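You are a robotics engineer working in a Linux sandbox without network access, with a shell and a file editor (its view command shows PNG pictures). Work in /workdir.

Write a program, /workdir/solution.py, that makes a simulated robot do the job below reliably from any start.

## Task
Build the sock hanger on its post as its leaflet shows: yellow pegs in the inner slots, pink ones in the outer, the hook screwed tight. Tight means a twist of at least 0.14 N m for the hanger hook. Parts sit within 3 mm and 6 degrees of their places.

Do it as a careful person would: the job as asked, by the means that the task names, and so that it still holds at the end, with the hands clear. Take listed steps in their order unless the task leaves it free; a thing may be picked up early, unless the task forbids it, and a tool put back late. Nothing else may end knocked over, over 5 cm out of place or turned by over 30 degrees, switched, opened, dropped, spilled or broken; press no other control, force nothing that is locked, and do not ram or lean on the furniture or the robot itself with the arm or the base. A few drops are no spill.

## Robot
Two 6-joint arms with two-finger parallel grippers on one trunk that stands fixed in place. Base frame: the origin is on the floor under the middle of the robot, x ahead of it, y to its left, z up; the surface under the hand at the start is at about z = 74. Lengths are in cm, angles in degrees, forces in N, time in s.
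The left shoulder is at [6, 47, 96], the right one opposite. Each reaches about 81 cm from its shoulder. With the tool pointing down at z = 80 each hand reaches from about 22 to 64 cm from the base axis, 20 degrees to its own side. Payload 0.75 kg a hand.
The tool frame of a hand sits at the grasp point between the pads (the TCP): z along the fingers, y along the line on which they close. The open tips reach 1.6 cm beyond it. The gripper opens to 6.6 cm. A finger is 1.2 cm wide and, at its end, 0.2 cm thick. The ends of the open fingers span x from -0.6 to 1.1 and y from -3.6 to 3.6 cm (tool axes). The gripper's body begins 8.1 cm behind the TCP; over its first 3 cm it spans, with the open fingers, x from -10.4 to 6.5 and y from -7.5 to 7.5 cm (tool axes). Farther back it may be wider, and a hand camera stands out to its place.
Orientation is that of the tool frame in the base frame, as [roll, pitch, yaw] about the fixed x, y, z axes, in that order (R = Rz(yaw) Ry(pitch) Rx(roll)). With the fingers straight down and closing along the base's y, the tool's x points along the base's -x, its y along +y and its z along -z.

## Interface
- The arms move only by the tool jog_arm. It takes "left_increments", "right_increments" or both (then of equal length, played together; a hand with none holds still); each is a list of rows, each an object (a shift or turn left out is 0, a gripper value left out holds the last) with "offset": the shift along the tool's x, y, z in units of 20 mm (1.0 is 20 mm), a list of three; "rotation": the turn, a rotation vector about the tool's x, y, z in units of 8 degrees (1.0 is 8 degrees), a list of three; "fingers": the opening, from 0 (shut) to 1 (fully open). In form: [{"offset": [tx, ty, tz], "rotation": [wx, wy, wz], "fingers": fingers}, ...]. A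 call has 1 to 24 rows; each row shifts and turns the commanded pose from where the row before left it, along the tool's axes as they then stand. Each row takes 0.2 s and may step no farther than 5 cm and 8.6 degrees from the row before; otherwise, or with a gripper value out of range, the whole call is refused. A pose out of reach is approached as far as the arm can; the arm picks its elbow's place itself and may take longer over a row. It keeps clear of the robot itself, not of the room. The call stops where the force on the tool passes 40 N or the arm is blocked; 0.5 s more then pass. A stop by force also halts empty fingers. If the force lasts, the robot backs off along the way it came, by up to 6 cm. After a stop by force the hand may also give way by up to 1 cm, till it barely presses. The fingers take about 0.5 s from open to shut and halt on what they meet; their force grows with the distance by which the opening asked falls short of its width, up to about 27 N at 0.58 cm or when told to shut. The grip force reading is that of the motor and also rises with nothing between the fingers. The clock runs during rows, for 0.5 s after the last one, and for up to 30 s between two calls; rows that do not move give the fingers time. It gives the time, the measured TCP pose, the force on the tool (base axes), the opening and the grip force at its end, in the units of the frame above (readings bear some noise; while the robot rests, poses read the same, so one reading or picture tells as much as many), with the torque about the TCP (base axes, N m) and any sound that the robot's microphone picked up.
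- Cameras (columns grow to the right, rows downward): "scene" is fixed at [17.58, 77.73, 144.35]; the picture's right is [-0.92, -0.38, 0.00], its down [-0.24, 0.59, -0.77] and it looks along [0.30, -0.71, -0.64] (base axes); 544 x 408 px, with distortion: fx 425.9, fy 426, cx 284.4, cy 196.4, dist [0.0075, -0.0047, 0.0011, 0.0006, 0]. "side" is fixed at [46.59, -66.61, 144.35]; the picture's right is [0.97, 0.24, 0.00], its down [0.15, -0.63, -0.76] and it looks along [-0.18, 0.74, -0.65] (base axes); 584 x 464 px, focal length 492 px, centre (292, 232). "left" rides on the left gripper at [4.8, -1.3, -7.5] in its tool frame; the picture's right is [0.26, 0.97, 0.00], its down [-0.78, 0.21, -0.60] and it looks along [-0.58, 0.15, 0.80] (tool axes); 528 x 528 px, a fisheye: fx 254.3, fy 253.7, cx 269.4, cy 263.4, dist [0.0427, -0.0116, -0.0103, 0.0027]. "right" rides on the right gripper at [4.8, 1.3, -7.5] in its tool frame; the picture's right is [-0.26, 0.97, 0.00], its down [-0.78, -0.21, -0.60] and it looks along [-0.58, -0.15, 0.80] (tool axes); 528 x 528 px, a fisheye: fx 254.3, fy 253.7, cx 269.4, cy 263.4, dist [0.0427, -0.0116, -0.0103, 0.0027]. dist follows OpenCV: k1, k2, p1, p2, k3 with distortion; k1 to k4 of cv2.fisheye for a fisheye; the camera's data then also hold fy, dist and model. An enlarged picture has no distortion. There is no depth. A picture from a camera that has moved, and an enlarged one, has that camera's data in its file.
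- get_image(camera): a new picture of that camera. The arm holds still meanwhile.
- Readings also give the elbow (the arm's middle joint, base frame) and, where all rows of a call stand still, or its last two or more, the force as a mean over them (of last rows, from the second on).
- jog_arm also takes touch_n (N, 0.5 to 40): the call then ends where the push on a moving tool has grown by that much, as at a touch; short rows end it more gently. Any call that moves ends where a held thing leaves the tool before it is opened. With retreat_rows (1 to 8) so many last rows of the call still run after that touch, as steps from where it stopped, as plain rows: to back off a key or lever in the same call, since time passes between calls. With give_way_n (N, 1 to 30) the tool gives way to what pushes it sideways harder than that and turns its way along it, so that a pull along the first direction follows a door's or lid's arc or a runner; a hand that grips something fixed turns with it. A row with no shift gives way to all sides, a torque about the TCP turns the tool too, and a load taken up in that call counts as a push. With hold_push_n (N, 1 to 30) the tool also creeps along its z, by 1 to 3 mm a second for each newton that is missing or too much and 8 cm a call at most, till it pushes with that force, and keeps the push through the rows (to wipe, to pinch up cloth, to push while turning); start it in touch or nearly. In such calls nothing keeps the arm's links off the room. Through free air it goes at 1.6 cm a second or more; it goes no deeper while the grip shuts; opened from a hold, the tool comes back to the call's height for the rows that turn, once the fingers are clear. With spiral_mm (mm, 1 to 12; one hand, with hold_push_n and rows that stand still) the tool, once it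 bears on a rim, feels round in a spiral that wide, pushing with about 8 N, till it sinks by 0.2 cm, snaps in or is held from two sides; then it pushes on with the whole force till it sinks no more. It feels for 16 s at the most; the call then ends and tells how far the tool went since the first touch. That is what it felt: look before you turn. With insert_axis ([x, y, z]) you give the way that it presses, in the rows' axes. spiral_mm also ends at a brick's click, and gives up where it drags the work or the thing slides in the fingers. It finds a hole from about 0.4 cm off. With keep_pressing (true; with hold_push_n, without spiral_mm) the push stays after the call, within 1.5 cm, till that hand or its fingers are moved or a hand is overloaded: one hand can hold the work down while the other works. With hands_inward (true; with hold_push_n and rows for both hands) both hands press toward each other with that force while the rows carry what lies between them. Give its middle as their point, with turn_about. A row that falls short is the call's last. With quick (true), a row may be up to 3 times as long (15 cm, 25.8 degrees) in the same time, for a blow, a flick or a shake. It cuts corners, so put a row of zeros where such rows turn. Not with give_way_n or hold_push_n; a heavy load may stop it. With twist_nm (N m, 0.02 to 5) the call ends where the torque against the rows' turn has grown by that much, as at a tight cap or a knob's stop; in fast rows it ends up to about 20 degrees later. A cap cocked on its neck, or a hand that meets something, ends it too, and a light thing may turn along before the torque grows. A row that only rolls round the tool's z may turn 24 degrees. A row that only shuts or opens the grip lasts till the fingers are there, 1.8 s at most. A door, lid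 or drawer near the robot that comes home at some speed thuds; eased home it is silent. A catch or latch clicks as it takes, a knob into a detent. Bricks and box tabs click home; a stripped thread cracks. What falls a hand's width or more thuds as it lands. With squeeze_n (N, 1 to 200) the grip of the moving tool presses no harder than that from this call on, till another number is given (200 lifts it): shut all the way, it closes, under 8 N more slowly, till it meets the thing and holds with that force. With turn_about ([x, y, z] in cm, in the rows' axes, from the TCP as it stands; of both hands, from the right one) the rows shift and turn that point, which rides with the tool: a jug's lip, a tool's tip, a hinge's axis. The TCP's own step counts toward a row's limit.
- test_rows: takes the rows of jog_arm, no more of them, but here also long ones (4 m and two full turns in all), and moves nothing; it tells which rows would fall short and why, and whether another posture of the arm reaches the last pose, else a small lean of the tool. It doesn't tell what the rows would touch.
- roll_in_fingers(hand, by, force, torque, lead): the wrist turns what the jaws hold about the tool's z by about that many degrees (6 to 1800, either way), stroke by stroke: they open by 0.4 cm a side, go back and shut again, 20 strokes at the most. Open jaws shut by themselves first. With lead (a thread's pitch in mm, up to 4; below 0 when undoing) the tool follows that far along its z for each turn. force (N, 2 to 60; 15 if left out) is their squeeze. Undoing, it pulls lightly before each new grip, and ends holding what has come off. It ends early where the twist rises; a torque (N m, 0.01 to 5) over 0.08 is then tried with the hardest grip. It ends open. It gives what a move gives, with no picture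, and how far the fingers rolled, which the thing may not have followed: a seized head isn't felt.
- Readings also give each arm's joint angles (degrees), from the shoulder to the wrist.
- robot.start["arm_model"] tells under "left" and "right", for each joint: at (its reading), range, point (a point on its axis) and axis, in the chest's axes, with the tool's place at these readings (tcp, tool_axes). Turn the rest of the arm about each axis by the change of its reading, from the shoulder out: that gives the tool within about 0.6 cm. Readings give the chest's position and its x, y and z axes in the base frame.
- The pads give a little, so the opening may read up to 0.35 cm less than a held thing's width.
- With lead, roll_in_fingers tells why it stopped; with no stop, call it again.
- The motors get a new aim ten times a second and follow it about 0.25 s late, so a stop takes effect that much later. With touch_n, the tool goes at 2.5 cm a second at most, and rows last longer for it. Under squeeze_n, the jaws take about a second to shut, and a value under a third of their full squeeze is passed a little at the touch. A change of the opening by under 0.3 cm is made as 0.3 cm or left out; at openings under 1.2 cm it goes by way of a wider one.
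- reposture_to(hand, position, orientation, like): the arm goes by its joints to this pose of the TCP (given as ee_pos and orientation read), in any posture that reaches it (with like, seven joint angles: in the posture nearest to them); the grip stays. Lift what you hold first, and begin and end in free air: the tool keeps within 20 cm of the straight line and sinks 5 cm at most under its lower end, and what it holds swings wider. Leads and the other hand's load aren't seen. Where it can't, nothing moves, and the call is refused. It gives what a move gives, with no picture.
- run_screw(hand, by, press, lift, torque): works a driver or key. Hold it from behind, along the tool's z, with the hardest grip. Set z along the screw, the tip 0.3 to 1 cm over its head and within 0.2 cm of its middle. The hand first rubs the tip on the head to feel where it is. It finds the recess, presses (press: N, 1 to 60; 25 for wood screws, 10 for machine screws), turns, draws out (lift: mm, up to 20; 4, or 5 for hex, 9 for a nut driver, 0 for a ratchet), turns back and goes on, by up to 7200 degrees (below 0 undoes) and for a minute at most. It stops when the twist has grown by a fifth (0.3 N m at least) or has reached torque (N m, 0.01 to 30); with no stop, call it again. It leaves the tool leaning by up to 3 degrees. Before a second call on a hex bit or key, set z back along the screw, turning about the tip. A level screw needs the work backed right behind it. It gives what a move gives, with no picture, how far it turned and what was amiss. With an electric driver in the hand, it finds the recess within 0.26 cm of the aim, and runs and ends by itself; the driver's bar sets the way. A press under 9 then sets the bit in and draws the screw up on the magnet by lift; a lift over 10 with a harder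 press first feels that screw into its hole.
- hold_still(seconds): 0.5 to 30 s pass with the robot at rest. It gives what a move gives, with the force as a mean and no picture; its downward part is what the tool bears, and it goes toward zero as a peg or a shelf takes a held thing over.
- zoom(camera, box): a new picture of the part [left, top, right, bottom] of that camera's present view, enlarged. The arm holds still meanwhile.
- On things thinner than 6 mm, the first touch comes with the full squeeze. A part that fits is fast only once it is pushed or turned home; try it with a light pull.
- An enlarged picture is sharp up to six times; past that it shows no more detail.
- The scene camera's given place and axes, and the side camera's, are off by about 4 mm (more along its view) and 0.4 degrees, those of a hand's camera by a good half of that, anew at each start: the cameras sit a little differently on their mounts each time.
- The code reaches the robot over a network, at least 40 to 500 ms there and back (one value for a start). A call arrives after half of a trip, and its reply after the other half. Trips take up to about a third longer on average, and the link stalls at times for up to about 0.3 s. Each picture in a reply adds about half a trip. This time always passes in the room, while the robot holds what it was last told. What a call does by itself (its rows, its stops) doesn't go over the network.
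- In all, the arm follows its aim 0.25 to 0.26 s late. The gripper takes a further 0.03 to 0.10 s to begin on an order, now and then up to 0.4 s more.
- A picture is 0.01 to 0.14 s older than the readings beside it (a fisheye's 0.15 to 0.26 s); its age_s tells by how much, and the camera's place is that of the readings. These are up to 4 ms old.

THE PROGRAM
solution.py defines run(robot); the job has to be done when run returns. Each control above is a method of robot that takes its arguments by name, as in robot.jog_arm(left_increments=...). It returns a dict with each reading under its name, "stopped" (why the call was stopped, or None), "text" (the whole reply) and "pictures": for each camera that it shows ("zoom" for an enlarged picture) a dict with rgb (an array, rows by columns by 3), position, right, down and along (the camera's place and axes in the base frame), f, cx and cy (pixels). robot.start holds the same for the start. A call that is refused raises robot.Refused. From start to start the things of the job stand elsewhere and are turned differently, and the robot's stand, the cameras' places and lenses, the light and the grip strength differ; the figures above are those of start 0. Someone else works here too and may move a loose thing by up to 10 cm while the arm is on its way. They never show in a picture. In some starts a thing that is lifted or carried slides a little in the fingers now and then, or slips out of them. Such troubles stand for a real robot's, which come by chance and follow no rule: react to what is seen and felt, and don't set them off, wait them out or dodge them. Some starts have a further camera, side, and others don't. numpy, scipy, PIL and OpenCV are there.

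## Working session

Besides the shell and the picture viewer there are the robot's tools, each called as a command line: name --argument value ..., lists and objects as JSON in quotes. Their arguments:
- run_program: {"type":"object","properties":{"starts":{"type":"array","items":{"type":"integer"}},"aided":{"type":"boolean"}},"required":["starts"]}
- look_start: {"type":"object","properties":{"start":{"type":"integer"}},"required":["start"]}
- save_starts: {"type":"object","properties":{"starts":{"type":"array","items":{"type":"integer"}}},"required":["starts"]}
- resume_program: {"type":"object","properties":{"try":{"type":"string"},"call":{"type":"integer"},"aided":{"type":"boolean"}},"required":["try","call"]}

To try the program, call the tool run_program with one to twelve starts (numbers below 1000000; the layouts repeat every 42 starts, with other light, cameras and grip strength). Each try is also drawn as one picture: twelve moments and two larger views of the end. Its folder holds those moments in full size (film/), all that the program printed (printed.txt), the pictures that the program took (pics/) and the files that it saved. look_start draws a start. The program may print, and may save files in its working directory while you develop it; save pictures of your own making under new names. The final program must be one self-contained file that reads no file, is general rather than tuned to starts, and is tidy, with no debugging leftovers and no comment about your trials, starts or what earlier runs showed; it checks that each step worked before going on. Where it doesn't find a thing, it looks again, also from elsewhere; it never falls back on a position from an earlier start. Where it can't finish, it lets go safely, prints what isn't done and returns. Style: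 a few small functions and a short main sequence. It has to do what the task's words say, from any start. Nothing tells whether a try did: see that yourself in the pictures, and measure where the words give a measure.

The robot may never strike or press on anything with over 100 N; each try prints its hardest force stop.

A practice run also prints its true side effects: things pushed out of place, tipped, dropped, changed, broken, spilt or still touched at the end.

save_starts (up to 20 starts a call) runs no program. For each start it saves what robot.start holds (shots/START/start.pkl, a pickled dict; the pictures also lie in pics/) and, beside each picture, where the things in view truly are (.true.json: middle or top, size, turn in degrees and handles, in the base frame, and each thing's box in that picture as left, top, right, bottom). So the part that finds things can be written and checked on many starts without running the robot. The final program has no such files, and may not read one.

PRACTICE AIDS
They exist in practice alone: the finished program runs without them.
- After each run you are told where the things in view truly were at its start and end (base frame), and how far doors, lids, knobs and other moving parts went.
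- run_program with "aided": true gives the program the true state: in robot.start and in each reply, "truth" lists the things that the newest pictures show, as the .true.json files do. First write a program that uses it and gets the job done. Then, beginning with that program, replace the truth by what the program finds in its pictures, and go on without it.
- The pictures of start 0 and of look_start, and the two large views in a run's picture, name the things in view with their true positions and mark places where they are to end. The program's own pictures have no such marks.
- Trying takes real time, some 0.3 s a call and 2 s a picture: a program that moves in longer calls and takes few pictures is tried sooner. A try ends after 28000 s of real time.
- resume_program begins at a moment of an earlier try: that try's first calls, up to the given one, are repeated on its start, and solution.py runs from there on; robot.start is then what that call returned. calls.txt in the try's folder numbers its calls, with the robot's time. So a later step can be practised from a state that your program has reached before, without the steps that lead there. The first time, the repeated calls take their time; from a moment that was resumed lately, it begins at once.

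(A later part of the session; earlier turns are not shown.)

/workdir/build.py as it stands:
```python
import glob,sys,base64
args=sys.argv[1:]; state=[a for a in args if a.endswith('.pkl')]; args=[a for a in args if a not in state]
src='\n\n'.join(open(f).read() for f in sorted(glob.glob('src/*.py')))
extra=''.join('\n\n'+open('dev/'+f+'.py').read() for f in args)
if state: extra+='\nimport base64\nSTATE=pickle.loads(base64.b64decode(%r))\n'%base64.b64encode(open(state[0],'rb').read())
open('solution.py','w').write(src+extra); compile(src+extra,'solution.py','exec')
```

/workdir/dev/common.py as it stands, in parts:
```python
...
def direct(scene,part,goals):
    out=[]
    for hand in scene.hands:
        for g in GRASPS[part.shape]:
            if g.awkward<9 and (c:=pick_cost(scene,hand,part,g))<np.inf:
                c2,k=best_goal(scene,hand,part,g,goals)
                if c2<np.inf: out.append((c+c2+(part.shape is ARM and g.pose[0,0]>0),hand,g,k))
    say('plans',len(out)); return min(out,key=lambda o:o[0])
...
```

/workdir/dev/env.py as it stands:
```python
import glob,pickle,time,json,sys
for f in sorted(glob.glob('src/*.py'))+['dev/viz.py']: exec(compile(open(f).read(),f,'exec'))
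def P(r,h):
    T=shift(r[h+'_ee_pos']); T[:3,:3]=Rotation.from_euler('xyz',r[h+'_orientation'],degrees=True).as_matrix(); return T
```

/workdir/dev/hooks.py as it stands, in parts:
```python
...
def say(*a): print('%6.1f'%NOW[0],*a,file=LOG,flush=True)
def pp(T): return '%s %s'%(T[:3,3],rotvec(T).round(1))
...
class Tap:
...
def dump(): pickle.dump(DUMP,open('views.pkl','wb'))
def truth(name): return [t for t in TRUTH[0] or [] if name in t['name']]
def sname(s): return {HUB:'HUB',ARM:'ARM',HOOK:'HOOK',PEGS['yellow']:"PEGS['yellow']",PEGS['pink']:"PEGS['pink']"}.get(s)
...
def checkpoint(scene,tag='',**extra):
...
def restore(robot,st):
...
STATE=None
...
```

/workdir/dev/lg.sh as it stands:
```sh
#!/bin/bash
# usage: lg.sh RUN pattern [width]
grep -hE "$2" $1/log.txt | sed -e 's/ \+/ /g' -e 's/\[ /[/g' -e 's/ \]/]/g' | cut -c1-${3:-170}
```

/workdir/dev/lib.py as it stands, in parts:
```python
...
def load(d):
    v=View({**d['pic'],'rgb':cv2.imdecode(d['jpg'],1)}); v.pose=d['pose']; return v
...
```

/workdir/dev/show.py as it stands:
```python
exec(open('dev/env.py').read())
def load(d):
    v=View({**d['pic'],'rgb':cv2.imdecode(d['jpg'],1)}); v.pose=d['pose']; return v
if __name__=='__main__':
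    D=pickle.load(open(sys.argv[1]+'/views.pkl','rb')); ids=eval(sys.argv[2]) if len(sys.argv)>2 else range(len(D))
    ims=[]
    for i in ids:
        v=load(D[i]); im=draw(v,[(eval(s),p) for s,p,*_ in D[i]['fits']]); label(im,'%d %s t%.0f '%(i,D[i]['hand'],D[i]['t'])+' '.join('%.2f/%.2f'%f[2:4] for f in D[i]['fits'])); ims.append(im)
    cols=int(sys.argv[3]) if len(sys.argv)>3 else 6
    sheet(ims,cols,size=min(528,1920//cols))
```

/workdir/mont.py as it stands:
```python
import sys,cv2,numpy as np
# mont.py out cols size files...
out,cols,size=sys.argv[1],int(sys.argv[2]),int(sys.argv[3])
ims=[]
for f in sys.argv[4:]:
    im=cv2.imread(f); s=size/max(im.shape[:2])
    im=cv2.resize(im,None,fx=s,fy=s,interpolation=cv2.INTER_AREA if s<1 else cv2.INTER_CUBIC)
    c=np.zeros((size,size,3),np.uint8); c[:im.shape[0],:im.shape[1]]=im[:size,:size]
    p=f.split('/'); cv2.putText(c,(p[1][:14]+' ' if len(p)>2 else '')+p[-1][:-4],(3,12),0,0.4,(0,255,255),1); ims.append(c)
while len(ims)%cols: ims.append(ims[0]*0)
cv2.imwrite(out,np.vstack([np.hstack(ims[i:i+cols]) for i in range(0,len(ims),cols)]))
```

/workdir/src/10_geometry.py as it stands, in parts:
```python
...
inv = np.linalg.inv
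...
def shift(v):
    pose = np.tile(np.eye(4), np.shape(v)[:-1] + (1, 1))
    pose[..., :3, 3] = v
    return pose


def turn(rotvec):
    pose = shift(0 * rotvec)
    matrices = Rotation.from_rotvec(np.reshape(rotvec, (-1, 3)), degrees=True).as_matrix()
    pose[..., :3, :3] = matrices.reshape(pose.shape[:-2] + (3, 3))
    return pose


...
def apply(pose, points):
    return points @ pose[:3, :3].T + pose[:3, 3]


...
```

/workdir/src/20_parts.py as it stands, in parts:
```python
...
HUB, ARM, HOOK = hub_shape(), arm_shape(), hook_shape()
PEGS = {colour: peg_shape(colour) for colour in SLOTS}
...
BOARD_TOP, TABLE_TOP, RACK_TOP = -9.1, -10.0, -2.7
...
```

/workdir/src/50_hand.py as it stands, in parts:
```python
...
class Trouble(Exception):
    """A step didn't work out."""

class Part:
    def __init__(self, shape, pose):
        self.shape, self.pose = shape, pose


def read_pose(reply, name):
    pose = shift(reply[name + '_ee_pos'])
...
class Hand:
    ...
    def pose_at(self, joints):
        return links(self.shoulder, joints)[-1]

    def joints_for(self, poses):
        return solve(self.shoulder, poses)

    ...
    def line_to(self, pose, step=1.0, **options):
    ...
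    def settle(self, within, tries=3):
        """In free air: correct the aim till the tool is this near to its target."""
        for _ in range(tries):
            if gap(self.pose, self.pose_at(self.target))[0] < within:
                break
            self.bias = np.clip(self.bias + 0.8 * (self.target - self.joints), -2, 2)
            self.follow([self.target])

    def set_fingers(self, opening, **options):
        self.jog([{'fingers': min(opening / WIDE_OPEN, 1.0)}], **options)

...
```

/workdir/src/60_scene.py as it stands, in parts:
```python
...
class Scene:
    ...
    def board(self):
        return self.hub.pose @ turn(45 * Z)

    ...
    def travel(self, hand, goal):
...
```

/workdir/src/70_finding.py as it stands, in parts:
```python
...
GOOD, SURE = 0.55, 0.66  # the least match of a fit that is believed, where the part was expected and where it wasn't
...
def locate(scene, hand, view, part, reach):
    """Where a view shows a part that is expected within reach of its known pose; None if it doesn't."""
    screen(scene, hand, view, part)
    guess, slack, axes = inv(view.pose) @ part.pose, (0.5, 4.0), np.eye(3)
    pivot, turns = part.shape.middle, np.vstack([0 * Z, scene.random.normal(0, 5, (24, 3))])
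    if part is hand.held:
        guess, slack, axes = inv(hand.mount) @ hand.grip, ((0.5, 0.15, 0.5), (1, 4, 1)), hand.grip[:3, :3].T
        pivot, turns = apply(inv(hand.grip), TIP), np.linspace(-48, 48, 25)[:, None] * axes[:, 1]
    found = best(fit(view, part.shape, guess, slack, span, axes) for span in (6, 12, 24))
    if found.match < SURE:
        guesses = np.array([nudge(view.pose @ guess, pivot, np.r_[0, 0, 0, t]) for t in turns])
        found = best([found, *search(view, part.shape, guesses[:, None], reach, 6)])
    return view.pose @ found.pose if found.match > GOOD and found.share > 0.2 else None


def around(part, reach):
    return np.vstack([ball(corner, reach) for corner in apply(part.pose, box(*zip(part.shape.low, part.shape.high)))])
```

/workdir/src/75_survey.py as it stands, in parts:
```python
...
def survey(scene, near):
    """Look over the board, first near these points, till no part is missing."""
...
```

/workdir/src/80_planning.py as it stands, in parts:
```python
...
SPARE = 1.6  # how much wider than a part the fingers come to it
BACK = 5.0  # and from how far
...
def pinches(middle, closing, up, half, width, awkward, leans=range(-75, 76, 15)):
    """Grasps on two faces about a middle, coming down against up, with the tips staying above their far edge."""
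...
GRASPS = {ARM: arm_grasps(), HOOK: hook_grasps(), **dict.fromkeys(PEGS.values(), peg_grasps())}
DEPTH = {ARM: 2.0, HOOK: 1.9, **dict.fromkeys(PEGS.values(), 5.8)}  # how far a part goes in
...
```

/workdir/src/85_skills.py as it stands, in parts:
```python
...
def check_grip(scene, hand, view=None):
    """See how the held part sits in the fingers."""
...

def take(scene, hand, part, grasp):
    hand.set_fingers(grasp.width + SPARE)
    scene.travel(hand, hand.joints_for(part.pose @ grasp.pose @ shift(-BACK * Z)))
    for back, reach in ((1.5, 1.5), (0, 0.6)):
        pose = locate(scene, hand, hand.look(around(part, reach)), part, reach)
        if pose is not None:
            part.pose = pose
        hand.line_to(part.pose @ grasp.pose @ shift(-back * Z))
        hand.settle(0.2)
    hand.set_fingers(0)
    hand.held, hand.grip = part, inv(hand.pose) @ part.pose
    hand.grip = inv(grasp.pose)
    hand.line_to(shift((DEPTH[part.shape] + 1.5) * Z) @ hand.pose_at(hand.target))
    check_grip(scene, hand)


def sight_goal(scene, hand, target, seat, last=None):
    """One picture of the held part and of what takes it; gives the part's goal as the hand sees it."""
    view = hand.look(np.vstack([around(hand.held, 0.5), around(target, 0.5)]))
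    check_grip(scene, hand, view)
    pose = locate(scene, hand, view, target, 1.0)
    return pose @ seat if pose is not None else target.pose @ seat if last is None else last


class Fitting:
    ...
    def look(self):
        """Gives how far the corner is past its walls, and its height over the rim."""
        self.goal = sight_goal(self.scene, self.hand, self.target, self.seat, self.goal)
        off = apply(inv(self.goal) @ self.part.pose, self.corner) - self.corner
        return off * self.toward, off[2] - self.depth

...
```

View /workdir/a.png

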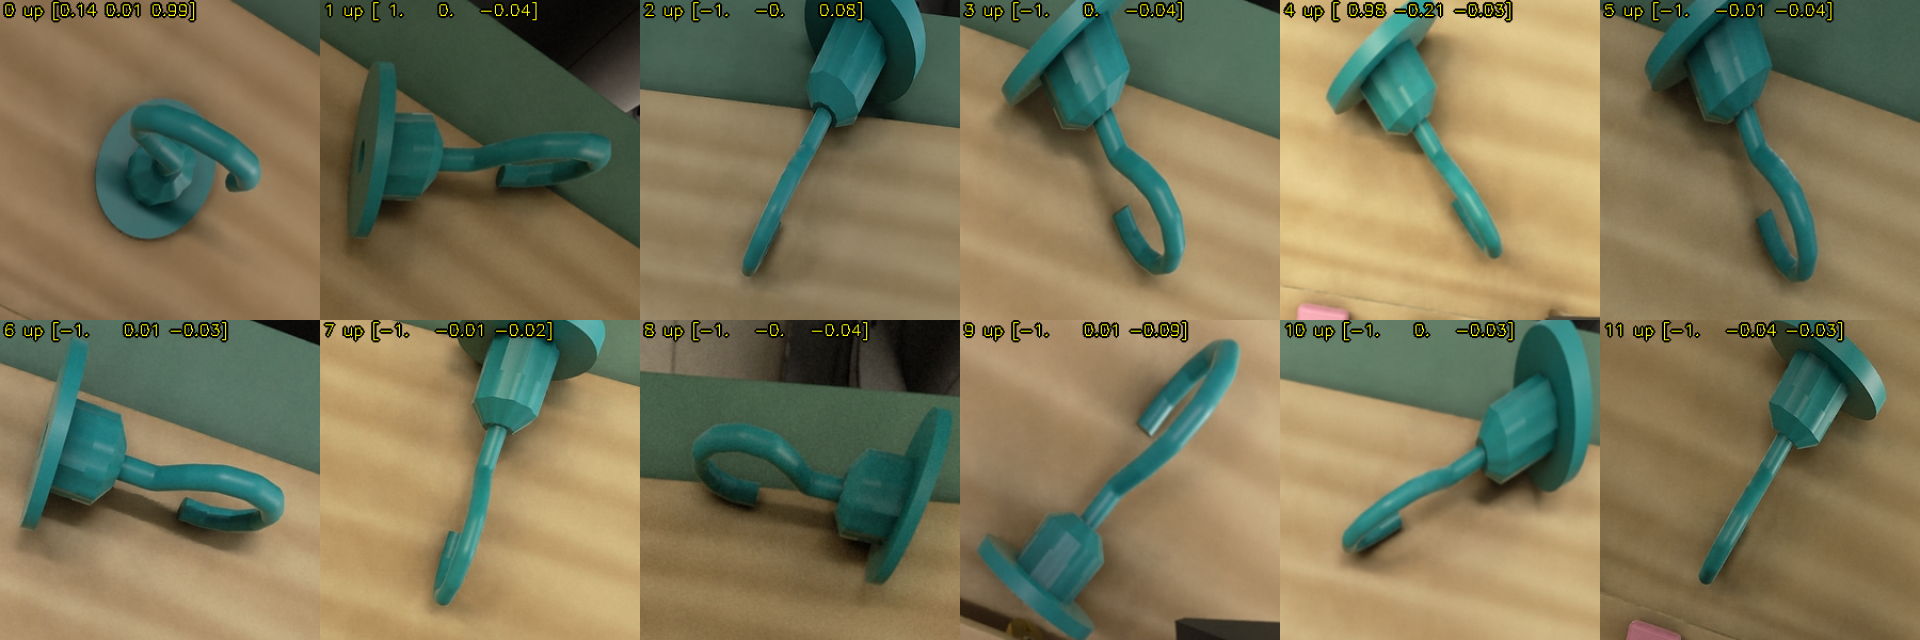

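```bash
cd /workdir && python - <<'E'
s=open('src/85_skills.py').read()
a=s.index('def take'); b=s.index('def sight_goal')
s=s[:a]+'''def take(scene, hand, part, grasp):
    hand.set_fingers(grasp.width + SPARE)
    scene.travel(hand, hand.joints_for(part.pose @ grasp.pose @ shift(-BACK * Z)))
    for back, reach in ((1.5, 1.5), (0, 0.6)):
        pose = locate(scene, hand, hand.look(around(part, reach)), part, reach)
        if pose is None and back:
            scene.parts.remove(part)
            raise Trouble("a part isn't where it was")
        part.pose = part.pose if pose is None else pose
        hand.line_to(part.pose @ grasp.pose @ shift(-back * Z))
        hand.settle(0.2)
    hand.set_fingers(0)
    hand.held, hand.grip = part, inv(grasp.pose)
    hand.line_to(shift((DEPTH[part.shape] + 1.5) * Z) @ hand.pose_at(hand.target))
    check_grip(scene, hand)


'''+s[b:]
open('src/85_skills.py','w').write(s)
E
cat > dev/x13.py <<'E'
def run(robot):
    robot=Tap(robot); scene,_=restore(robot,STATE)
    try:
        for xy in itertools.product((-0.5,7.5),(-21,-26,-31,-36)): 
            scene.parts.append(Part(PEGS['yellow' if len(scene.parts)%2 else 'pink'],scene.board@shift([*xy,RACK_TOP])@turn(90*Z)))
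        say([sname(p.shape) for p in scene.parts])
        for _ in range(3):
            hook=[p for p in scene.parts if p.shape is HOOK][0]
            seats=[shift(Z)@turn(30*k*Z) for k in range(12)]
            GRASPS[HOOK]=pinches(9.7*Z,Y,Z,1.2,0.76,0,(-15,0,15))
            c,hand,g,k=direct(scene,hook,scene.hub.pose@np.array(seats)); say('REL PLAN',c,hand.name,pp(g.pose),pp(seats[k]))
            try: take(scene,hand,hook,g); break
            except Trouble as t: say('REL trouble',t); survey(scene,[hook.pose[:3,3]])
        seat=seats[k]
        scene.travel(hand,hand.joints_for(shift(5*Z)@scene.hub.pose@seat@inv(hand.grip)))
        goal=sight_goal(scene,hand,scene.hub,seat)
        for h in (2.6,2.4):
            hand.line_to(shift(h*Z)@goal@inv(hand.grip),0.5); hand.settle(0.1,2); goal=sight_goal(scene,hand,scene.hub,seat,goal)
        checkpoint(scene,seat=seat,g=g,hand=hand,goal=goal)
        for h in (2.0,1.6,1.2,0.8,0.4,0):
            hand.line_to(shift(h*Z)@goal@inv(hand.grip),0.2); sight_goal(scene,hand,scene.hub,seat,goal)
            checkpoint(scene,seat=seat,g=g,hand=hand,goal=goal)
    except Exception: say(traceback.format_exc()); print('EXC')
    finally: dump()
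E
python build.py hooks common x13 runs/018_start0/state_90.pkl
```

```text
(no output)
```

resume_program --try "runs/018_start0" --call 90 --aided true

```text
start 0: the program ran to its end; ended at 157 s after 0 calls; force stops 0; side effects: none; picture: runs/021_start0/film.png
truly, at the start (base frame, cm): hanger arm middle [53.8, 14.0, 75.5], turned -101.0 degrees; hanger arm middle [42.1, 14.5, 75.5], turned 168.0 degrees; hanger arm middle [47.4, 27.7, 75.8], turned 146.0 degrees; hanger arm middle [29.2, 35.4, 76.8], turned -90.0 degrees; yellow peg middle [47.7, -15.0, 79.0], turned -90.0 degrees; yellow peg middle [47.7, -25.0, 79.0], turned -90.0 degrees; yellow peg middle [39.7, -30.0, 79.0], turned -90.0 degrees; yellow peg middle [39.7, -20.0, 79.0], turned -90.0 degrees; pink peg middle [47.7, -20.0, 79.0], turned -90.0 degrees; pink peg middle [47.7, -30.0, 79.0], turned -90.0 degrees; pink peg middle [39.7, -15.0, 79.0], turned -90.0 degrees; pink peg middle [39.7, -25.0, 79.0], turned -90.0 degrees; hanger hook middle [30.7, -19.0, 80.0], turned -90.0 degrees; hanger hub middle [40.2, 6.0, 83.4], turned -45.0 degrees; sock hanger board middle [40.7, 6.0, 77.8], turned -90.0 degrees
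truly, at the end (base frame, cm): hanger arm middle [34.3, 11.9, 83.4], turned 135.0 degrees; hanger arm middle [34.3, 0.4, 83.8], turned -135.0 degrees; hanger arm middle [47.4, 27.7, 75.8], turned 146.0 degrees; hanger arm middle [29.2, 35.4, 76.8], turned -90.0 degrees; yellow peg middle [47.7, -15.0, 79.0], turned -90.0 degrees; yellow peg middle [47.7, -25.0, 79.0], turned -90.0 degrees; yellow peg middle [39.7, -30.0, 79.0], turned -90.0 degrees; yellow peg middle [39.7, -20.0, 79.0], turned -90.0 degrees; pink peg middle [47.7, -20.0, 79.0], turned -90.0 degrees; pink peg middle [47.7, -30.0, 79.0], turned -90.0 degrees; pink peg middle [39.7, -15.0, 79.0], turned -90.0 degrees; pink peg middle [39.7, -25.0, 79.0], turned -90.0 degrees; hanger hook middle [30.7, -19.0, 80.0], turned -90.0 degrees; hanger hub middle [40.1, 6.1, 83.5], turned -45.0 degrees
EXC
```

```bash
cd /workdir && tail -12 runs/021_start0/log.txt | cut -c1-200; python - <<'E'
import pickle
st=pickle.load(open('/workdir/runs/018_start0/state_90.pkl','rb')); print([p['shape'] for p in st['parts']]); print(st['parts'][-1]['pose'].round(2))
E
```

```text
   0.0 ['ARM', 'ARM', 'ARM', 'ARM', 'HOOK', "PEGS['pink']", "PEGS['yellow']", "PEGS['pink']", "PEGS['yellow']", "PEGS['yellow']", "PEGS['pink']", "PEGS['yellow']", "PEGS['pink']", "PEGS['yellow']", "P
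   0.0 plans 0
   0.0 Traceback (most recent call last):
  File "solution.py", line 1249, in run
    c,hand,g,k=direct(scene,hook,scene.hub.pose@np.array(seats)); say('REL PLAN',c,hand.name,pp(g.pose),pp(seats[k]))
               ~~~~~~^^^^^^^^^^^^^^^^^^^^^^^^^^^^^^^^^^^^^^^^^^^
  File "solution.py", line 1233, in direct
    say('plans',len(out)); return min(out,key=lambda o:o[0])
                                  ~~~^^^^^^^^^^^^^^^^^^^^^^^
ValueError: min() iterable argument is empty

[('#shape', 'HUB'), ('#shape', 'ARM'), ('#shape', 'ARM'), ('#shape', 'ARM'), ('#shape', 'ARM'), ('#shape', 'HOOK'), ('#shape', "PEGS['pink']"), ('#shape', "PEGS['yellow']"), ('#shape', "PEGS['pink']"), ('#shape', "PEGS['yellow']"), ('#shape', "PEGS['yellow']"), ('#shape', "PEGS['pink']"), ('#shape', "PEGS['yellow']"), ('#shape', "PEGS['pink']")]
[[-1.000e-02 -1.000e+00  0.000e+00  4.750e+01]
 [ 1.000e+00 -1.000e-02  0.000e+00 -2.989e+01]
 [ 0.000e+00  0.000e+00  1.000e+00  8.177e+01]
 [ 0.000e+00  0.000e+00  0.000e+00  1.000e+00]]
```

```bash
cd /workdir && python - <<'E'
s=open('dev/x13.py').read()
a=s.index("        for xy in"); b=s.index("        for _ in range(3)")
s=s[:a]+s[b:]
s=s.replace(",0,(-15,0,15))",",0)")
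open('dev/x13.py','w').write(s)
E
python build.py hooks common x13 runs/018_start0/state_90.pkl
```

```text
(no output)
```

resume_program --try "runs/018_start0" --call 90 --aided true

```text
start 0: the program ran to its end; ended at 220 s after 39 calls; force stops 0; side effects: hanger hook is still touched; picture: runs/022_start0/film.png
truly, at the start (base frame, cm): hanger arm middle [53.8, 14.0, 75.5], turned -101.0 degrees; hanger arm middle [42.1, 14.5, 75.5], turned 168.0 degrees; hanger arm middle [47.4, 27.7, 75.8], turned 146.0 degrees; hanger arm middle [29.2, 35.4, 76.8], turned -90.0 degrees; yellow peg middle [47.7, -15.0, 79.0], turned -90.0 degrees; yellow peg middle [47.7, -25.0, 79.0], turned -90.0 degrees; yellow peg middle [39.7, -30.0, 79.0], turned -90.0 degrees; yellow peg middle [39.7, -20.0, 79.0], turned -90.0 degrees; pink peg middle [47.7, -20.0, 79.0], turned -90.0 degrees; pink peg middle [47.7, -30.0, 79.0], turned -90.0 degrees; pink peg middle [39.7, -15.0, 79.0], turned -90.0 degrees; pink peg middle [39.7, -25.0, 79.0], turned -90.0 degrees; hanger hook middle [30.7, -19.0, 80.0], turned -90.0 degrees; hanger hub middle [40.2, 6.0, 83.4], turned -45.0 degrees; sock hanger board middle [40.7, 6.0, 77.8], turned -90.0 degrees
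truly, at the end (base frame, cm): hanger arm middle [34.3, 12.0, 83.3], turned 135.0 degrees; hanger arm middle [34.3, 0.4, 83.9], turned -135.0 degrees; hanger arm middle [47.4, 27.7, 75.8], turned 146.0 degrees; hanger arm middle [29.2, 35.4, 76.8], turned -90.0 degrees; yellow peg middle [47.7, -15.0, 79.0], turned -90.0 degrees; yellow peg middle [47.7, -25.0, 79.0], turned -90.0 degrees; yellow peg middle [39.7, -30.0, 79.0], turned -90.0 degrees; yellow peg middle [39.7, -20.0, 79.0], turned -90.0 degrees; pink peg middle [47.7, -20.0, 79.0], turned -90.0 degrees; pink peg middle [47.7, -30.0, 79.0], turned -90.0 degrees; pink peg middle [39.7, -15.0, 79.0], turned -90.0 degrees; pink peg middle [39.7, -25.0, 79.0], turned -90.0 degrees; hanger hook middle [40.7, 3.7, 91.5], turned -134.0 degrees; hanger hub middle [40.1, 6.2, 83.4], turned -45.0 degrees; sock hanger board middle [40.7, 6.0, 77.8], turned -90.0 degrees; sock hanger leaflet middle [69.0, 11.8, 87.3], turned -93.0 degrees
```

```bash
cd /workdir && dev/lg.sh runs/022_start0 "REL|IDENT|Trace|Error|CHECK|locate" 150 | tail -50; dev/lg.sh runs/022_start0 " q " 200 | tail -6 | sed 's/q \[[^]]*\]//; s/lag \[[^]]*\]//'
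```

```text
 0.0 REL PLAN 0.25371459429030524 right [-0.08 0. 10.5] [0. 150. 0.] [0. 0. 1.] [0. 0. 90.]
 162.4 locate HOOK n 15 m 0.19 s 0.95 mid [29.31 -17.94 76.96] moved [-0.82 1.03 -3.48] [15.4 4.2 -3.7] REJECTED
 162.4 REL trouble a part isn't where it was
 171.6 IDENT 2 HOOK m 0.82 s 0.85 [27.72 -26.91 79.85] tilt 0 OK true (array([-0.38, -0.01, -0.15]), 0) cpu 6.0
 171.6 REL PLAN 0.25371459429030524 right [-0.08 0. 10.5] [0. 150. 0.] [0. 0. 1.] [0. 0. 90.]
 183.1 locate HOOK n 3 m 0.79 s 0.98 mid [27.71 -27.02 79.89] moved [-0.01 -0.1 0.05] [0.5 0.3 -0.5] 
 185.1 locate HOOK n 3 m 0.78 s 0.95 mid [27.73 -27.02 79.85] moved [0.02 0. -0.04] [0.1 -0.1 0.1] 
 190.5 locate HOOK n 3 m 0.79 s 0.90 mid [27.73 -27.15 83.51] moved [0.1 -0.25 0.05] [-0.1 -0.6 0.] 
 196.3 locate HOOK n 3 m 0.75 s 0.90 mid [39.79 6.13 95.41] moved [0.04 -0.07 -0.05] [-0. -0.1 0.4] 
 196.3 locate HUB n 3 m 0.70 s 0.24 mid [39.35 6.18 84.81] moved [-0.28 0.15 -0.01] [3.2 -4.7 0.8] 
 196.3 REL [0.82 -0.41 4.87] [0.7 5.7 -1.] grip [5.27 -0.1 8.94] [-0.6 -149.9 -0.7] goal [39.3 6.14 85.46] [3.2 -4.7 0.8]
 201.1 locate HOOK n 3 m 0.74 s 0.90 mid [38.96 5.77 93.04] moved [0.04 -0. -0.03] [-0. -0. 0.] 
 201.1 locate HUB n 3 m 0.72 s 0.26 mid [39.36 6.2 84.82] moved [-0.27 0.17 -0.] [-0.9 -2.9 0.1] 
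 201.1 REL [-0.03 -0.24 2.55] [1.5 -4.4 0.7] grip [5.27 -0.1 8.94] [-0.6 -149.9 -0.6] goal [39.33 6.21 85.47] [-0.9 -2.9 0.1]
 205.0 locate HOOK n 3 m 0.74 s 0.90 mid [39.14 6.21 92.82] moved [-0.02 -0.05 -0.04] [-0.1 -0.1 0.3] 
 205.0 locate HUB n 15 m 0.74 s 0.23 mid [39.66 5.95 85.06] moved [0.03 -0.08 0.24] [17.4 -1.2 4.6] 
 205.0 REL [0.62 0.85 1.91] [-14.2 12.5 -4.1] grip [5.27 -0.1 8.94] [-0.9 -149.9 -0.7] goal [39.65 5.75 85.68] [17.4 -1.2 4.6]
 205.0 CHECKPOINT 117 
 210.7 locate HOOK n 3 m 0.72 s 0.90 mid [39.61 3.81 91.98] moved [0.04 -0.04 -0.04] [-0.1 0.1 0.1] 
 210.7 locate HUB n 3 m 0.74 s 0.26 mid [39.37 6.15 84.88] moved [-0.26 0.13 0.05] [-1. -2.7 -0.] 
 210.7 REL [-0.38 -0.84 1.64] [14.1 -11.8 3.8] grip [5.27 -0.1 8.92] [-1. -149.7 -0.6] goal [39.34 6.17 85.53] [-1. -2.7 -0.]
 210.7 CHECKPOINT 119 
 212.5 locate HOOK n 3 m 0.71 s 0.90 mid [39.54 3.76 91.62] moved [0.04 -0.01 -0.05] [-0. 0. 0.1] 
 212.5 locate HUB n 3 m 0.74 s 0.26 mid [39.33 6.17 84.83] moved [-0.3 0.15 0.01] [-1.1 -2.9 0.] 
 212.5 REL [-0.46 -0.86 1.32] [14.3 -12. 3.8] grip [5.28 -0.1 8.91] [-1. -149.6 -0.6] goal [39.3 6.19 85.48] [-1.1 -2.9 0.]
 212.5 CHECKPOINT 121 
 214.3 locate HOOK n 3 m 0.71 s 0.90 mid [39.56 3.78 91.53] moved [0.04 -0.03 -0.05] [0.1 -0.1 0.1] 
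 214.3 locate HUB n 3 m 0.74 s 0.26 mid [39.35 6.19 84.84] moved [-0.28 0.16 0.01] [-1.2 -2.7 -0.] 
 214.3 REL [-0.42 -0.83 1.23] [14.4 -12.4 3.5] grip [5.27 -0.1 8.92] [-1.2 -149.7 -0.6] goal [39.32 6.2 85.49] [-1.2 -2.7 -0.]
 214.3 CHECKPOINT 123 
 216.2 locate HOOK n 3 m 0.72 s 0.90 mid [39.7 3.86 91.52] moved [0.07 -0. -0.04] [0.2 0.1 0.1] 
 216.2 locate HUB n 3 m 0.74 s 0.26 mid [39.46 6.27 84.85] moved [-0.17 0.24 0.02] [-2.2 -1.9 0.] 
 216.2 REL [-0.45 -0.83 1.21] [14.7 -14. 3.5] grip [5.26 -0.07 8.92] [-1.2 -149.7 -0.3] goal [39.44 6.3 85.5] [-2.2 -1.9 0.]
 216.2 CHECKPOINT 125 
 217.9 locate HOOK n 3 m 0.72 s 0.90 mid [39.81 3.83 91.47] moved [-0.18 0.01 -0.01] [0.7 2.4 0.8] 
 217.9 locate HUB n 3 m 0.74 s 0.26 mid [39.41 6.29 84.82] moved [-0.22 0.27 0.] [-2.3 -2. -0.] 
 217.9 REL [-0.41 -0.84 1.21] [16.7 -13.3 3.4] grip [5.41 0.34 8.79] [-0.2 -148.6 2.7] goal [39.39 6.32 85.47] [-2.3 -2. -0.]
 217.9 CHECKPOINT 127 
 219.8 locate HOOK n 15 m 0.74 s 0.92 mid [40.12 3.7 91.37] moved [-0.47 0.09 0.1] [1.9 6.7 0.] 
 219.8 locate HUB n 3 m 0.79 s 0.21 mid [39.41 6.28 84.84] moved [-0.22 0.26 0.01] [-2.5 -2.1 0.] 
 219.8 REL [-0.43 -0.81 1.14] [21. -11.7 2.] grip [5.72 1.34 8.4] [4.7 -145.5 9.7] goal [39.39 6.31 85.49] [-2.5 -2.1 0.]
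 219.8 CHECKPOINT 129 
 210.7 r 22  p [39.59 2.31 97.11] err [-0.04 -0.37 -0.49]  F [3.2, 4.3, -1.3] [0.04, -0.09, 0.0] w 0.7 
 212.5 r 5  p [39.5 2.21 96.73] err [-0.1 -0.46 -0.45]  F [2.3, 2.8, 0.8] [-0.12, 0.08, 0.04] w 0.7 
 214.3 r 5  p [39.53 2.24 96.63] err [-0.08 -0.43 -0.14]  F [-1.0, -1.7, 2.1] [0.06, 0.03, 0.0] w 0.7 
 216.2 r 5  p [39.62 2.27 96.6] err [0.01 -0.4 0.23]  F [0.1, -2.1, 4.6] [-0.06, 0.17, 0.08] w 0.7 
 217.9 r 5  p [39.92 2.21 96.51] err [0.31 -0.46 0.54]  F [-1.4, -2.3, 5.3] [0.06, 0.02, -0.02] w 0.7 
 219.8 r 5  p [40.5 1.99 96.27] err [0.91 -0.7 0.72]  F [1.3, -1.5, 8.3] [-0.05, 0.14, 0.01] w 0.7 
```

```bash
cd /workdir && python dev/show.py runs/022_start0 "[4,5,6,8,9,10]" 3; dev/lg.sh runs/018_start0 "REL|FIT" 150 | tail -22 | head -16
```

```text
 83.1 REL [0.22 0.18 2.73] [12.7 -8.8 0.1] grip [3.05 -0. 1.21] [0.5 -165.1 0.1] goal [39.61 6.04 84.48] [0. 0.1 -0.1]
 83.1 FIT past [-0.24 -0.2] h 0.50 F [-1.7, 1.1, 0.7]
 86.7 REL [-0.03 -0.03 1.65] [9.8 -8.4 -0.3] grip [3.06 -0.01 1.16] [0.4 -164.9 0.1] goal [39.54 6.29 84.57] [-3.3 -2. -0.2]
 86.7 FIT past [0.02 0.01] h -0.55 F [6.4, -7.1, -1.5]
 90.4 REL [-0.09 -0.05 0.86] [0.8 0. -0.2] grip [3.06 -0.01 1.17] [0.4 -164.9 0.2] goal [39.55 6.28 84.51] [-3.2 -1.5 -0.2]
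 90.4 FIT past [0.09 0.05] h -1.15 F [-3.5, 2.5, 0.5]
 92.4 REL [-0.07 0.04 0.15] [3.4 -1.7 0.] grip [3.07 -0.02 1.09] [0.2 -163.8 0.1] goal [39.6 5.95 84.46] [1.1 -1.1 0.3]
 92.4 FIT past [0.07 -0.04] h -1.91 F [-6.5, 6.6, 6.8]
 95.8 REL PLAN 1.284993098283279 left [2.27 0. 1.8] [180. 0. 0.] [0. 0. 0.] [0. 0. 180.]
 137.8 REL [-2.74 -0.34 5.37] [15.5 9.7 0.1] grip [-2.13 0.03 1.69] [179.8 -0.8 -0.3] goal [39.56 5.87 84.47] [2.2 -1.2 -0.1]
 137.8 FIT past [-2.76 0.3] h 3.10 F [-2.4, 3.1, 0.3]
 141.3 REL [-0.16 0.16 3.17] [13.6 8.8 0.2] grip [-2.13 0.04 1.65] [179.8 -0.8 0.2] goal [39.59 5.87 84.49] [2.1 -2.5 -0.1]
 141.3 FIT past [-0.18 -0.19] h 0.94 F [0.8, -0.6, -1.1]
 144.9 REL [0.03 -0.01 1.8] [10.8 5.6 -0.3] grip [-2.13 0.05 1.7] [179.8 -0.9 -0.3] goal [39.5 6.22 84.53] [-2. -3.1 -0.1]
 144.9 FIT past [0.02 -0.] h -0.37 F [4.6, -5.4, -1.9]
 148.3 REL [0.06 -0.08 0.74] [-0.2 0.5 -0.7] grip [-2.13 0.03 1.68] [179.8 -0.6 -0.1] goal [39.54 6.27 84.5] [-2.2 -2.6 0.3]
```

View /workdir/a.png

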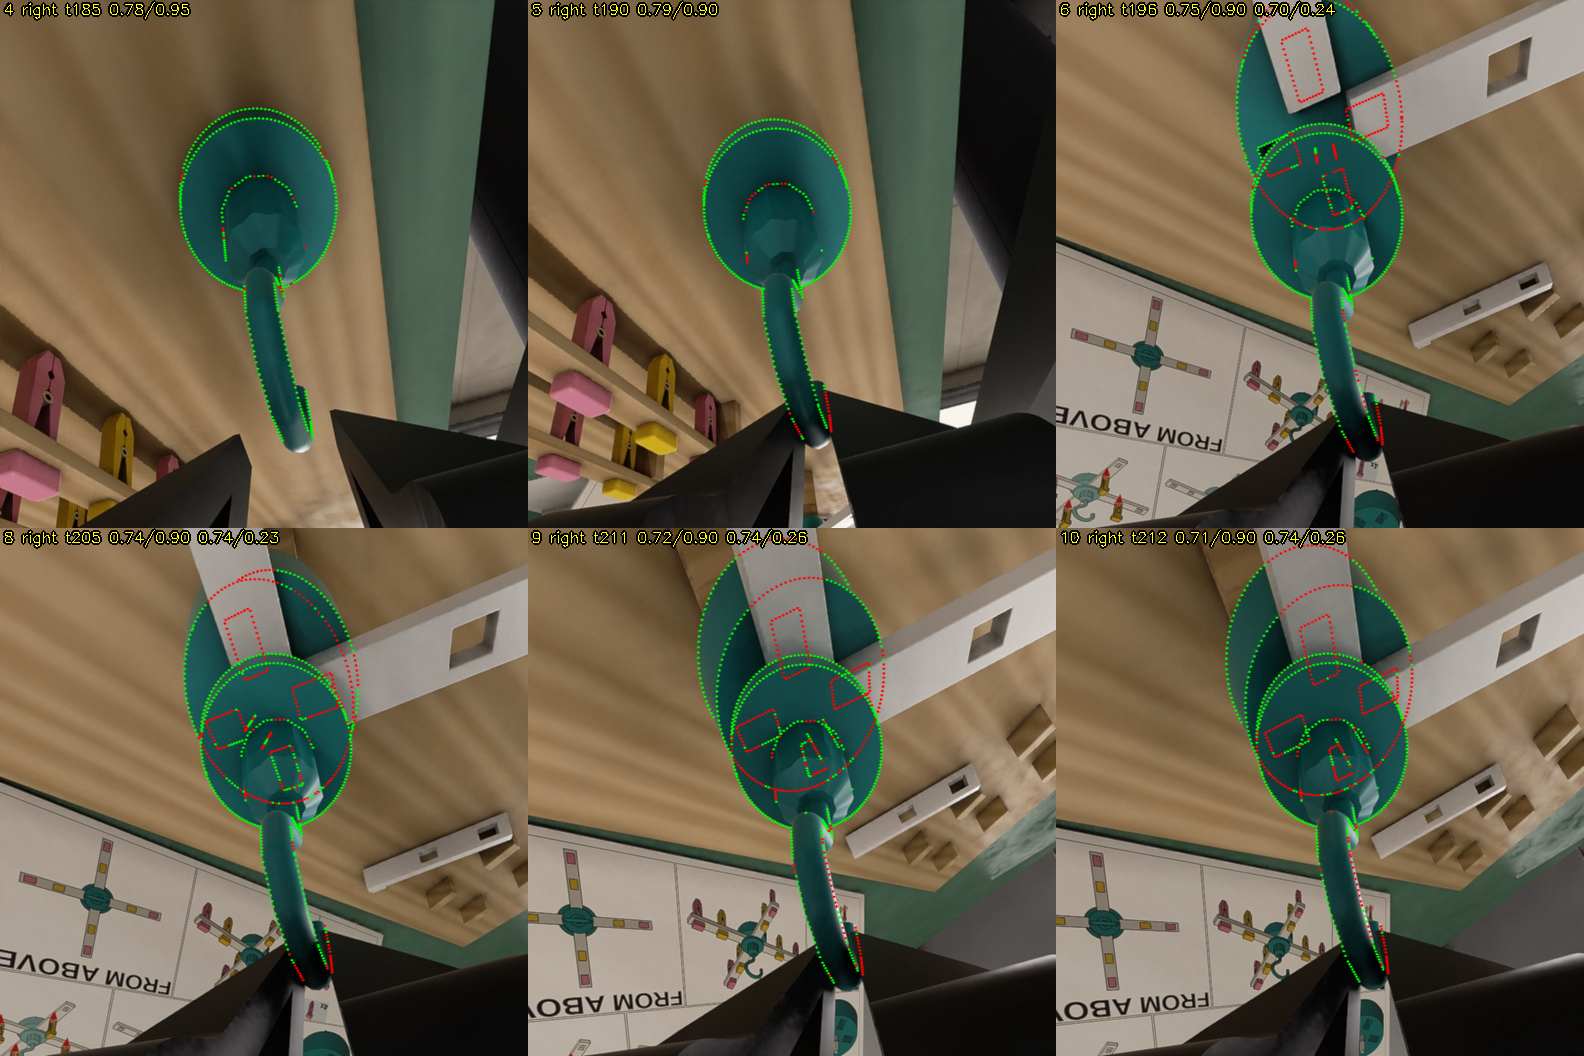

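```bash
cd /workdir && python - <<'E'
s=open('src/70_finding.py').read()
s=s.replace("""    if found.match < SURE:
        guesses""","""    if found.match < SURE and not part.seated:
        guesses""").replace("part.pose, (0.5, 4.0), np.eye(3)","part.pose, (0.5, 1.5 if part.seated else 4.0), np.eye(3)").replace("found.share > 0.2 else","found.share > 0.15 else")
open('src/70_finding.py','w').write(s)
s=open('src/50_hand.py').read()
s=s.replace("""class Part:
    def __init__(self, shape, pose):
        self.shape, self.pose = shape, pose
""","""class Part:
    seated = False

    def __init__(self, shape, pose):
        self.shape, self.pose = shape, pose
""")
open('src/50_hand.py','w').write(s)
E
cat > dev/x14.py <<'E'
def hookgoal(scene,hand,seat,last=None):
    g=sight_goal(scene,hand,scene.hub,seat,last); return shift(apply(g,1.9*Z)-1.9*Z-apply(scene.hub.pose@seat,0*Z))@scene.hub.pose@seat
def run(robot):
    robot=Tap(robot); scene,ex=restore(robot,STATE); hand,seat,g=ex['hand'],ex['seat'],ex['g']; scene.hub.seated=True
    try:
        goal=hookgoal(scene,hand,seat)
        for h in (2.4,2.3):
            hand.line_to(shift(h*Z)@goal@inv(hand.grip),0.5); hand.settle(0.07,2); goal=hookgoal(scene,hand,seat)
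        checkpoint(scene,seat=seat,g=g,hand=hand,goal=goal)
        for h in (1.8,1.4,1.0,0.6,0.2):
            hand.line_to(shift(h*Z)@goal@inv(hand.grip),0.2); sight_goal(scene,hand,scene.hub,seat,goal); say('REL true',truth('hook'))
            checkpoint(scene,seat=seat,g=g,hand=hand,goal=goal)
        robot.zoom(camera='scene',box=[270,130,350,210])
    except Exception: say(traceback.format_exc()); print('EXC')
    finally: dump()
E
python build.py hooks common x14 runs/022_start0/state_117.pkl; cat > dev/q.sh <<'E'
#!/bin/bash
dev/lg.sh $1 "${2:-REL|FIT|Trace|Error| q |TEXT|CHECK}" 400 | sed 's/q \[[^]]*\]//; s/lag \[[^]]*\]//; s/grip \[.*goal/goal/' | cut -c1-${3:-150}
E
chmod +x dev/q.sh
```

```text
(no output)
```

resume_program --try "runs/022_start0" --call 117 --aided true

```text
start 0: the program ran to its end; ended at 222 s after 20 calls; force stops 0; side effects: hanger hook is still touched; picture: runs/023_start0/film.png
truly, at the start (base frame, cm): hanger arm middle [53.8, 14.0, 75.5], turned -101.0 degrees; hanger arm middle [42.1, 14.5, 75.5], turned 168.0 degrees; hanger arm middle [47.4, 27.7, 75.8], turned 146.0 degrees; hanger arm middle [29.2, 35.4, 76.8], turned -90.0 degrees; yellow peg middle [47.7, -15.0, 79.0], turned -90.0 degrees; yellow peg middle [47.7, -25.0, 79.0], turned -90.0 degrees; yellow peg middle [39.7, -30.0, 79.0], turned -90.0 degrees; yellow peg middle [39.7, -20.0, 79.0], turned -90.0 degrees; pink peg middle [47.7, -20.0, 79.0], turned -90.0 degrees; pink peg middle [47.7, -30.0, 79.0], turned -90.0 degrees; pink peg middle [39.7, -15.0, 79.0], turned -90.0 degrees; pink peg middle [39.7, -25.0, 79.0], turned -90.0 degrees; hanger hook middle [30.7, -19.0, 80.0], turned -90.0 degrees; hanger hub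 middle [40.2, 6.0, 83.4], turned -45.0 degrees; sock hanger board middle [40.7, 6.0, 77.8], turned -90.0 degrees
truly, at the end (base frame, cm): hanger arm middle [34.5, 11.8, 83.8], turned 135.0 degrees; hanger arm middle [34.4, 0.3, 83.7], turned -135.0 degrees; hanger arm middle [47.4, 27.7, 75.8], turned 146.0 degrees; hanger arm middle [29.2, 35.4, 76.8], turned -90.0 degrees; yellow peg middle [47.7, -15.0, 79.0], turned -90.0 degrees; yellow peg middle [47.7, -25.0, 79.0], turned -90.0 degrees; yellow peg middle [39.7, -30.0, 79.0], turned -90.0 degrees; yellow peg middle [39.7, -20.0, 79.0], turned -90.0 degrees; pink peg middle [47.7, -20.0, 79.0], turned -90.0 degrees; pink peg middle [47.7, -30.0, 79.0], turned -90.0 degrees; pink peg middle [39.7, -15.0, 79.0], turned -90.0 degrees; pink peg middle [39.7, -25.0, 79.0], turned -90.0 degrees; hanger hook middle [40.4, 6.2, 92.0], turned -136.0 degrees; hanger hub middle [40.2, 6.0, 83.4], turned -45.0 degrees; sock hanger board middle [40.7, 6.0, 77.8], turned -90.0 degrees; sock hanger leaflet middle [69.0, 11.8, 87.3], turned -93.0 degrees
```

```bash
cd /workdir && dev/q.sh runs/023_start0; ls runs/023_start0/pics | tail -3
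```

```text
 0.0 REL [-0.22 0.15 2.48] [-3.6 -1.9 0.1] goal [39.53 6.19 85.33] [-0.2 1.3 0.1]
 206.7 r 4  p [39.85 6.03 97.91] err [0.21 -0.2 -0.19]  F [-4.3, -6.1, -2.5] [0.1, -0.08, 0.03] w 0.7 
 207.8 r 3  p [39.86 6.18 98.01] err [0.23 -0.05 -0.1]  F [0.9, 1.3, 0.9] [-0.1, 0.06, 0.01] w 0.7 
 209.0 r 3  p [39.54 6.23 97.64] err [-0.09 -0. -0.46]  F [1.9, 2.3, 0.2] [-0.03, 0.04, -0.04] w 0.7 
 209.0 REL [0.07 -0.15 1.79] [1.6 1.7 0.1] goal [39.36 6.19 85.48] [-0.3 -2.1 -0.1]
 210.4 r 3  p [38.92 6.26 97.65] err [-0.42 0.03 -0.5]  F [3.9, 7.1, 1.1] [-0.02, 0.08, -0.04] w 0.7 
 211.6 r 3  p [39.11 6.19 98.21] err [-0.23 -0.04 0.06]  F [-0.8, -0.7, -2.7] [0.09, -0.1, 0.05] w 0.7 
 212.7 r 3  p [39.27 6.26 98.29] err [-0.07 0.03 0.15]  F [2.7, 4.5, 0.5] [-0.12, 0.05, -0.04] w 0.7 
 212.7 REL [0.03 0.06 2.43] [1.6 0.6 -0.] goal [39.36 6.21 85.48] [-0.4 -1.9 0.2]
 212.7 CHECKPOINT 126 
 214.5 r 5  p [39.42 6.31 98.35] err [0.05 0.06 0.69]  F [-2.6, -4.7, -1.5] [-0.04, -0.01, -0.04] w 0.7 
 214.5 REL [0.28 0.05 2.46] [2.1 0.5 0.1] goal [39.32 6.18 85.5] [-0.3 -2.1 0.2]
 214.5 REL true [{'name': 'hanger hook', 'centre': [40.0, 6.3, 93.1], 'size': [5.6, 5.6, 10.2], 'yaw': -135.0, 'tilt': 0, 'foot_top_z': [88.0, 98.3]}]
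 214.5 CHECKPOINT 128 
 216.1 r 4  p [39.5 6.34 98.16] err [0.14 0.09 0.89]  F [-0.6, -0.4, 0.8] [-0.07, 0.07, 0.0] w 0.7 
 216.1 REL [0.34 0.02 2.28] [2.2 0.5 -0.2] goal [39.35 6.19 85.48] [-0.3 -2.2 0.2]
 216.1 REL true [{'name': 'hanger hook', 'centre': [40.1, 6.3, 92.9], 'size': [5.6, 5.6, 10.2], 'yaw': -136.0, 'tilt': 0, 'foot_top_z': [87.8, 98.1]}]
 216.1 CHECKPOINT 130 
 217.8 r 5  p [39.51 6.36 97.37] err [0.14 0.11 0.51]  F [1.2, 1.0, 1.4] [-0.09, 0.11, -0.03] w 0.7 
 217.8 REL [0.37 0.07 1.48] [2.1 0.5 -0.] goal [39.34 6.16 85.51] [-0.3 -2.2 0.1]
 217.8 REL true [{'name': 'hanger hook', 'centre': [40.1, 6.4, 92.2], 'size': [5.6, 5.6, 10.2], 'yaw': -136.0, 'tilt': 0, 'foot_top_z': [87.0, 97.3]}]
 217.8 CHECKPOINT 132 
 219.6 r 5  p [39.69 6.41 97.23] err [0.32 0.16 0.78]  F [3.0, 3.5, 6.2] [-0.14, 0.09, -0.01] w 0.7 
 219.6 REL [0.32 0.05 1.44] [-0.6 -0.1 0.1] goal [39.6 6.09 85.43] [0. -0.3 0.1]
 219.6 REL true [{'name': 'hanger hook', 'centre': [40.4, 6.3, 92.0], 'size': [5.6, 5.6, 10.2], 'yaw': -136.0, 'tilt': 1, 'foot_top_z': [86.9, 97.2]}]
 219.6 CHECKPOINT 134 
 221.4 r 5  p [39.78 6.26 97.21] err [0.42 0.04 1.17]  F [3.8, 5.9, 5.1] [-0.19, -0.01, -0.01] w 0.7 
 221.4 REL [0.33 0.03 1.47] [-0.1 -0.6 -0.3] goal [39.6 6.09 85.4] [0.1 -0. 0.]
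 221.4 REL true [{'name': 'hanger hook', 'centre': [40.4, 6.2, 92.0], 'size': [5.6, 5.6, 10.2], 'yaw': -136.0, 'tilt': 0, 'foot_top_z': [86.9, 97.2]}]
 221.4 CHECKPOINT 136 
167_zoom.png
168_zoom.json
168_zoom.png
```

```bash
cd /workdir && python - <<'E'
import pickle
D=pickle.load(open('runs/023_start0/views.pkl','rb'))
for t in D[-1]['truth']:
    if 'peg' not in t['name']: print(t)
E
ls runs/023_start0/pics | tail -4; python mont.py a.png 2 700 runs/023_start0/pics/168_zoom.png runs/023_start0/pics/167_zoom.png
```

```text
{'name': 'hanger arm', 'centre': [34.5, 11.8, 83.8], 'size': [13.7, 2.2, 3.0], 'yaw': 135.0, 'tilt': 3, 'foot_top_z': [81.9, 85.6]}
{'name': 'hanger arm', 'centre': [34.4, 0.3, 83.8], 'size': [13.7, 2.2, 3.0], 'yaw': -135.0, 'tilt': 3, 'foot_top_z': [81.9, 85.6]}
{'name': 'hanger arm', 'centre': [47.4, 27.7, 75.8], 'size': [13.7, 2.2, 3.0], 'yaw': 146.0, 'tilt': 72, 'foot_top_z': [74.3, 77.3]}
{'name': 'hanger arm', 'centre': [29.2, 35.4, 76.8], 'size': [13.7, 2.2, 3.0], 'yaw': -90.0, 'tilt': 0, 'foot_top_z': [75.3, 78.3]}
{'name': 'hanger hook', 'centre': [40.4, 6.2, 92.0], 'size': [5.6, 5.6, 10.2], 'yaw': -136.0, 'tilt': 0, 'foot_top_z': [86.9, 97.2]}
{'name': 'hanger hub', 'centre': [40.2, 6.0, 83.4], 'size': [7.2, 7.2, 7.0], 'yaw': -45.0, 'tilt': 0, 'foot_top_z': [79.9, 86.9]}
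{'name': 'sock hanger board', 'centre': [40.7, 6.0, 77.8], 'size': [82.0, 33.6, 7.6], 'yaw': -90.0, 'tilt': 0, 'foot_top_z': [74.0, 81.6]}
{'name': 'sock hanger leaflet', 'centre': [69.0, 11.8, 87.3], 'size': [42.0, 19.3, 26.5], 'yaw': -93.0, 'tilt': 0, 'foot_top_z': [74.0, 100.5]}
167_zoom.json
167_zoom.png
168_zoom.json
168_zoom.png
```

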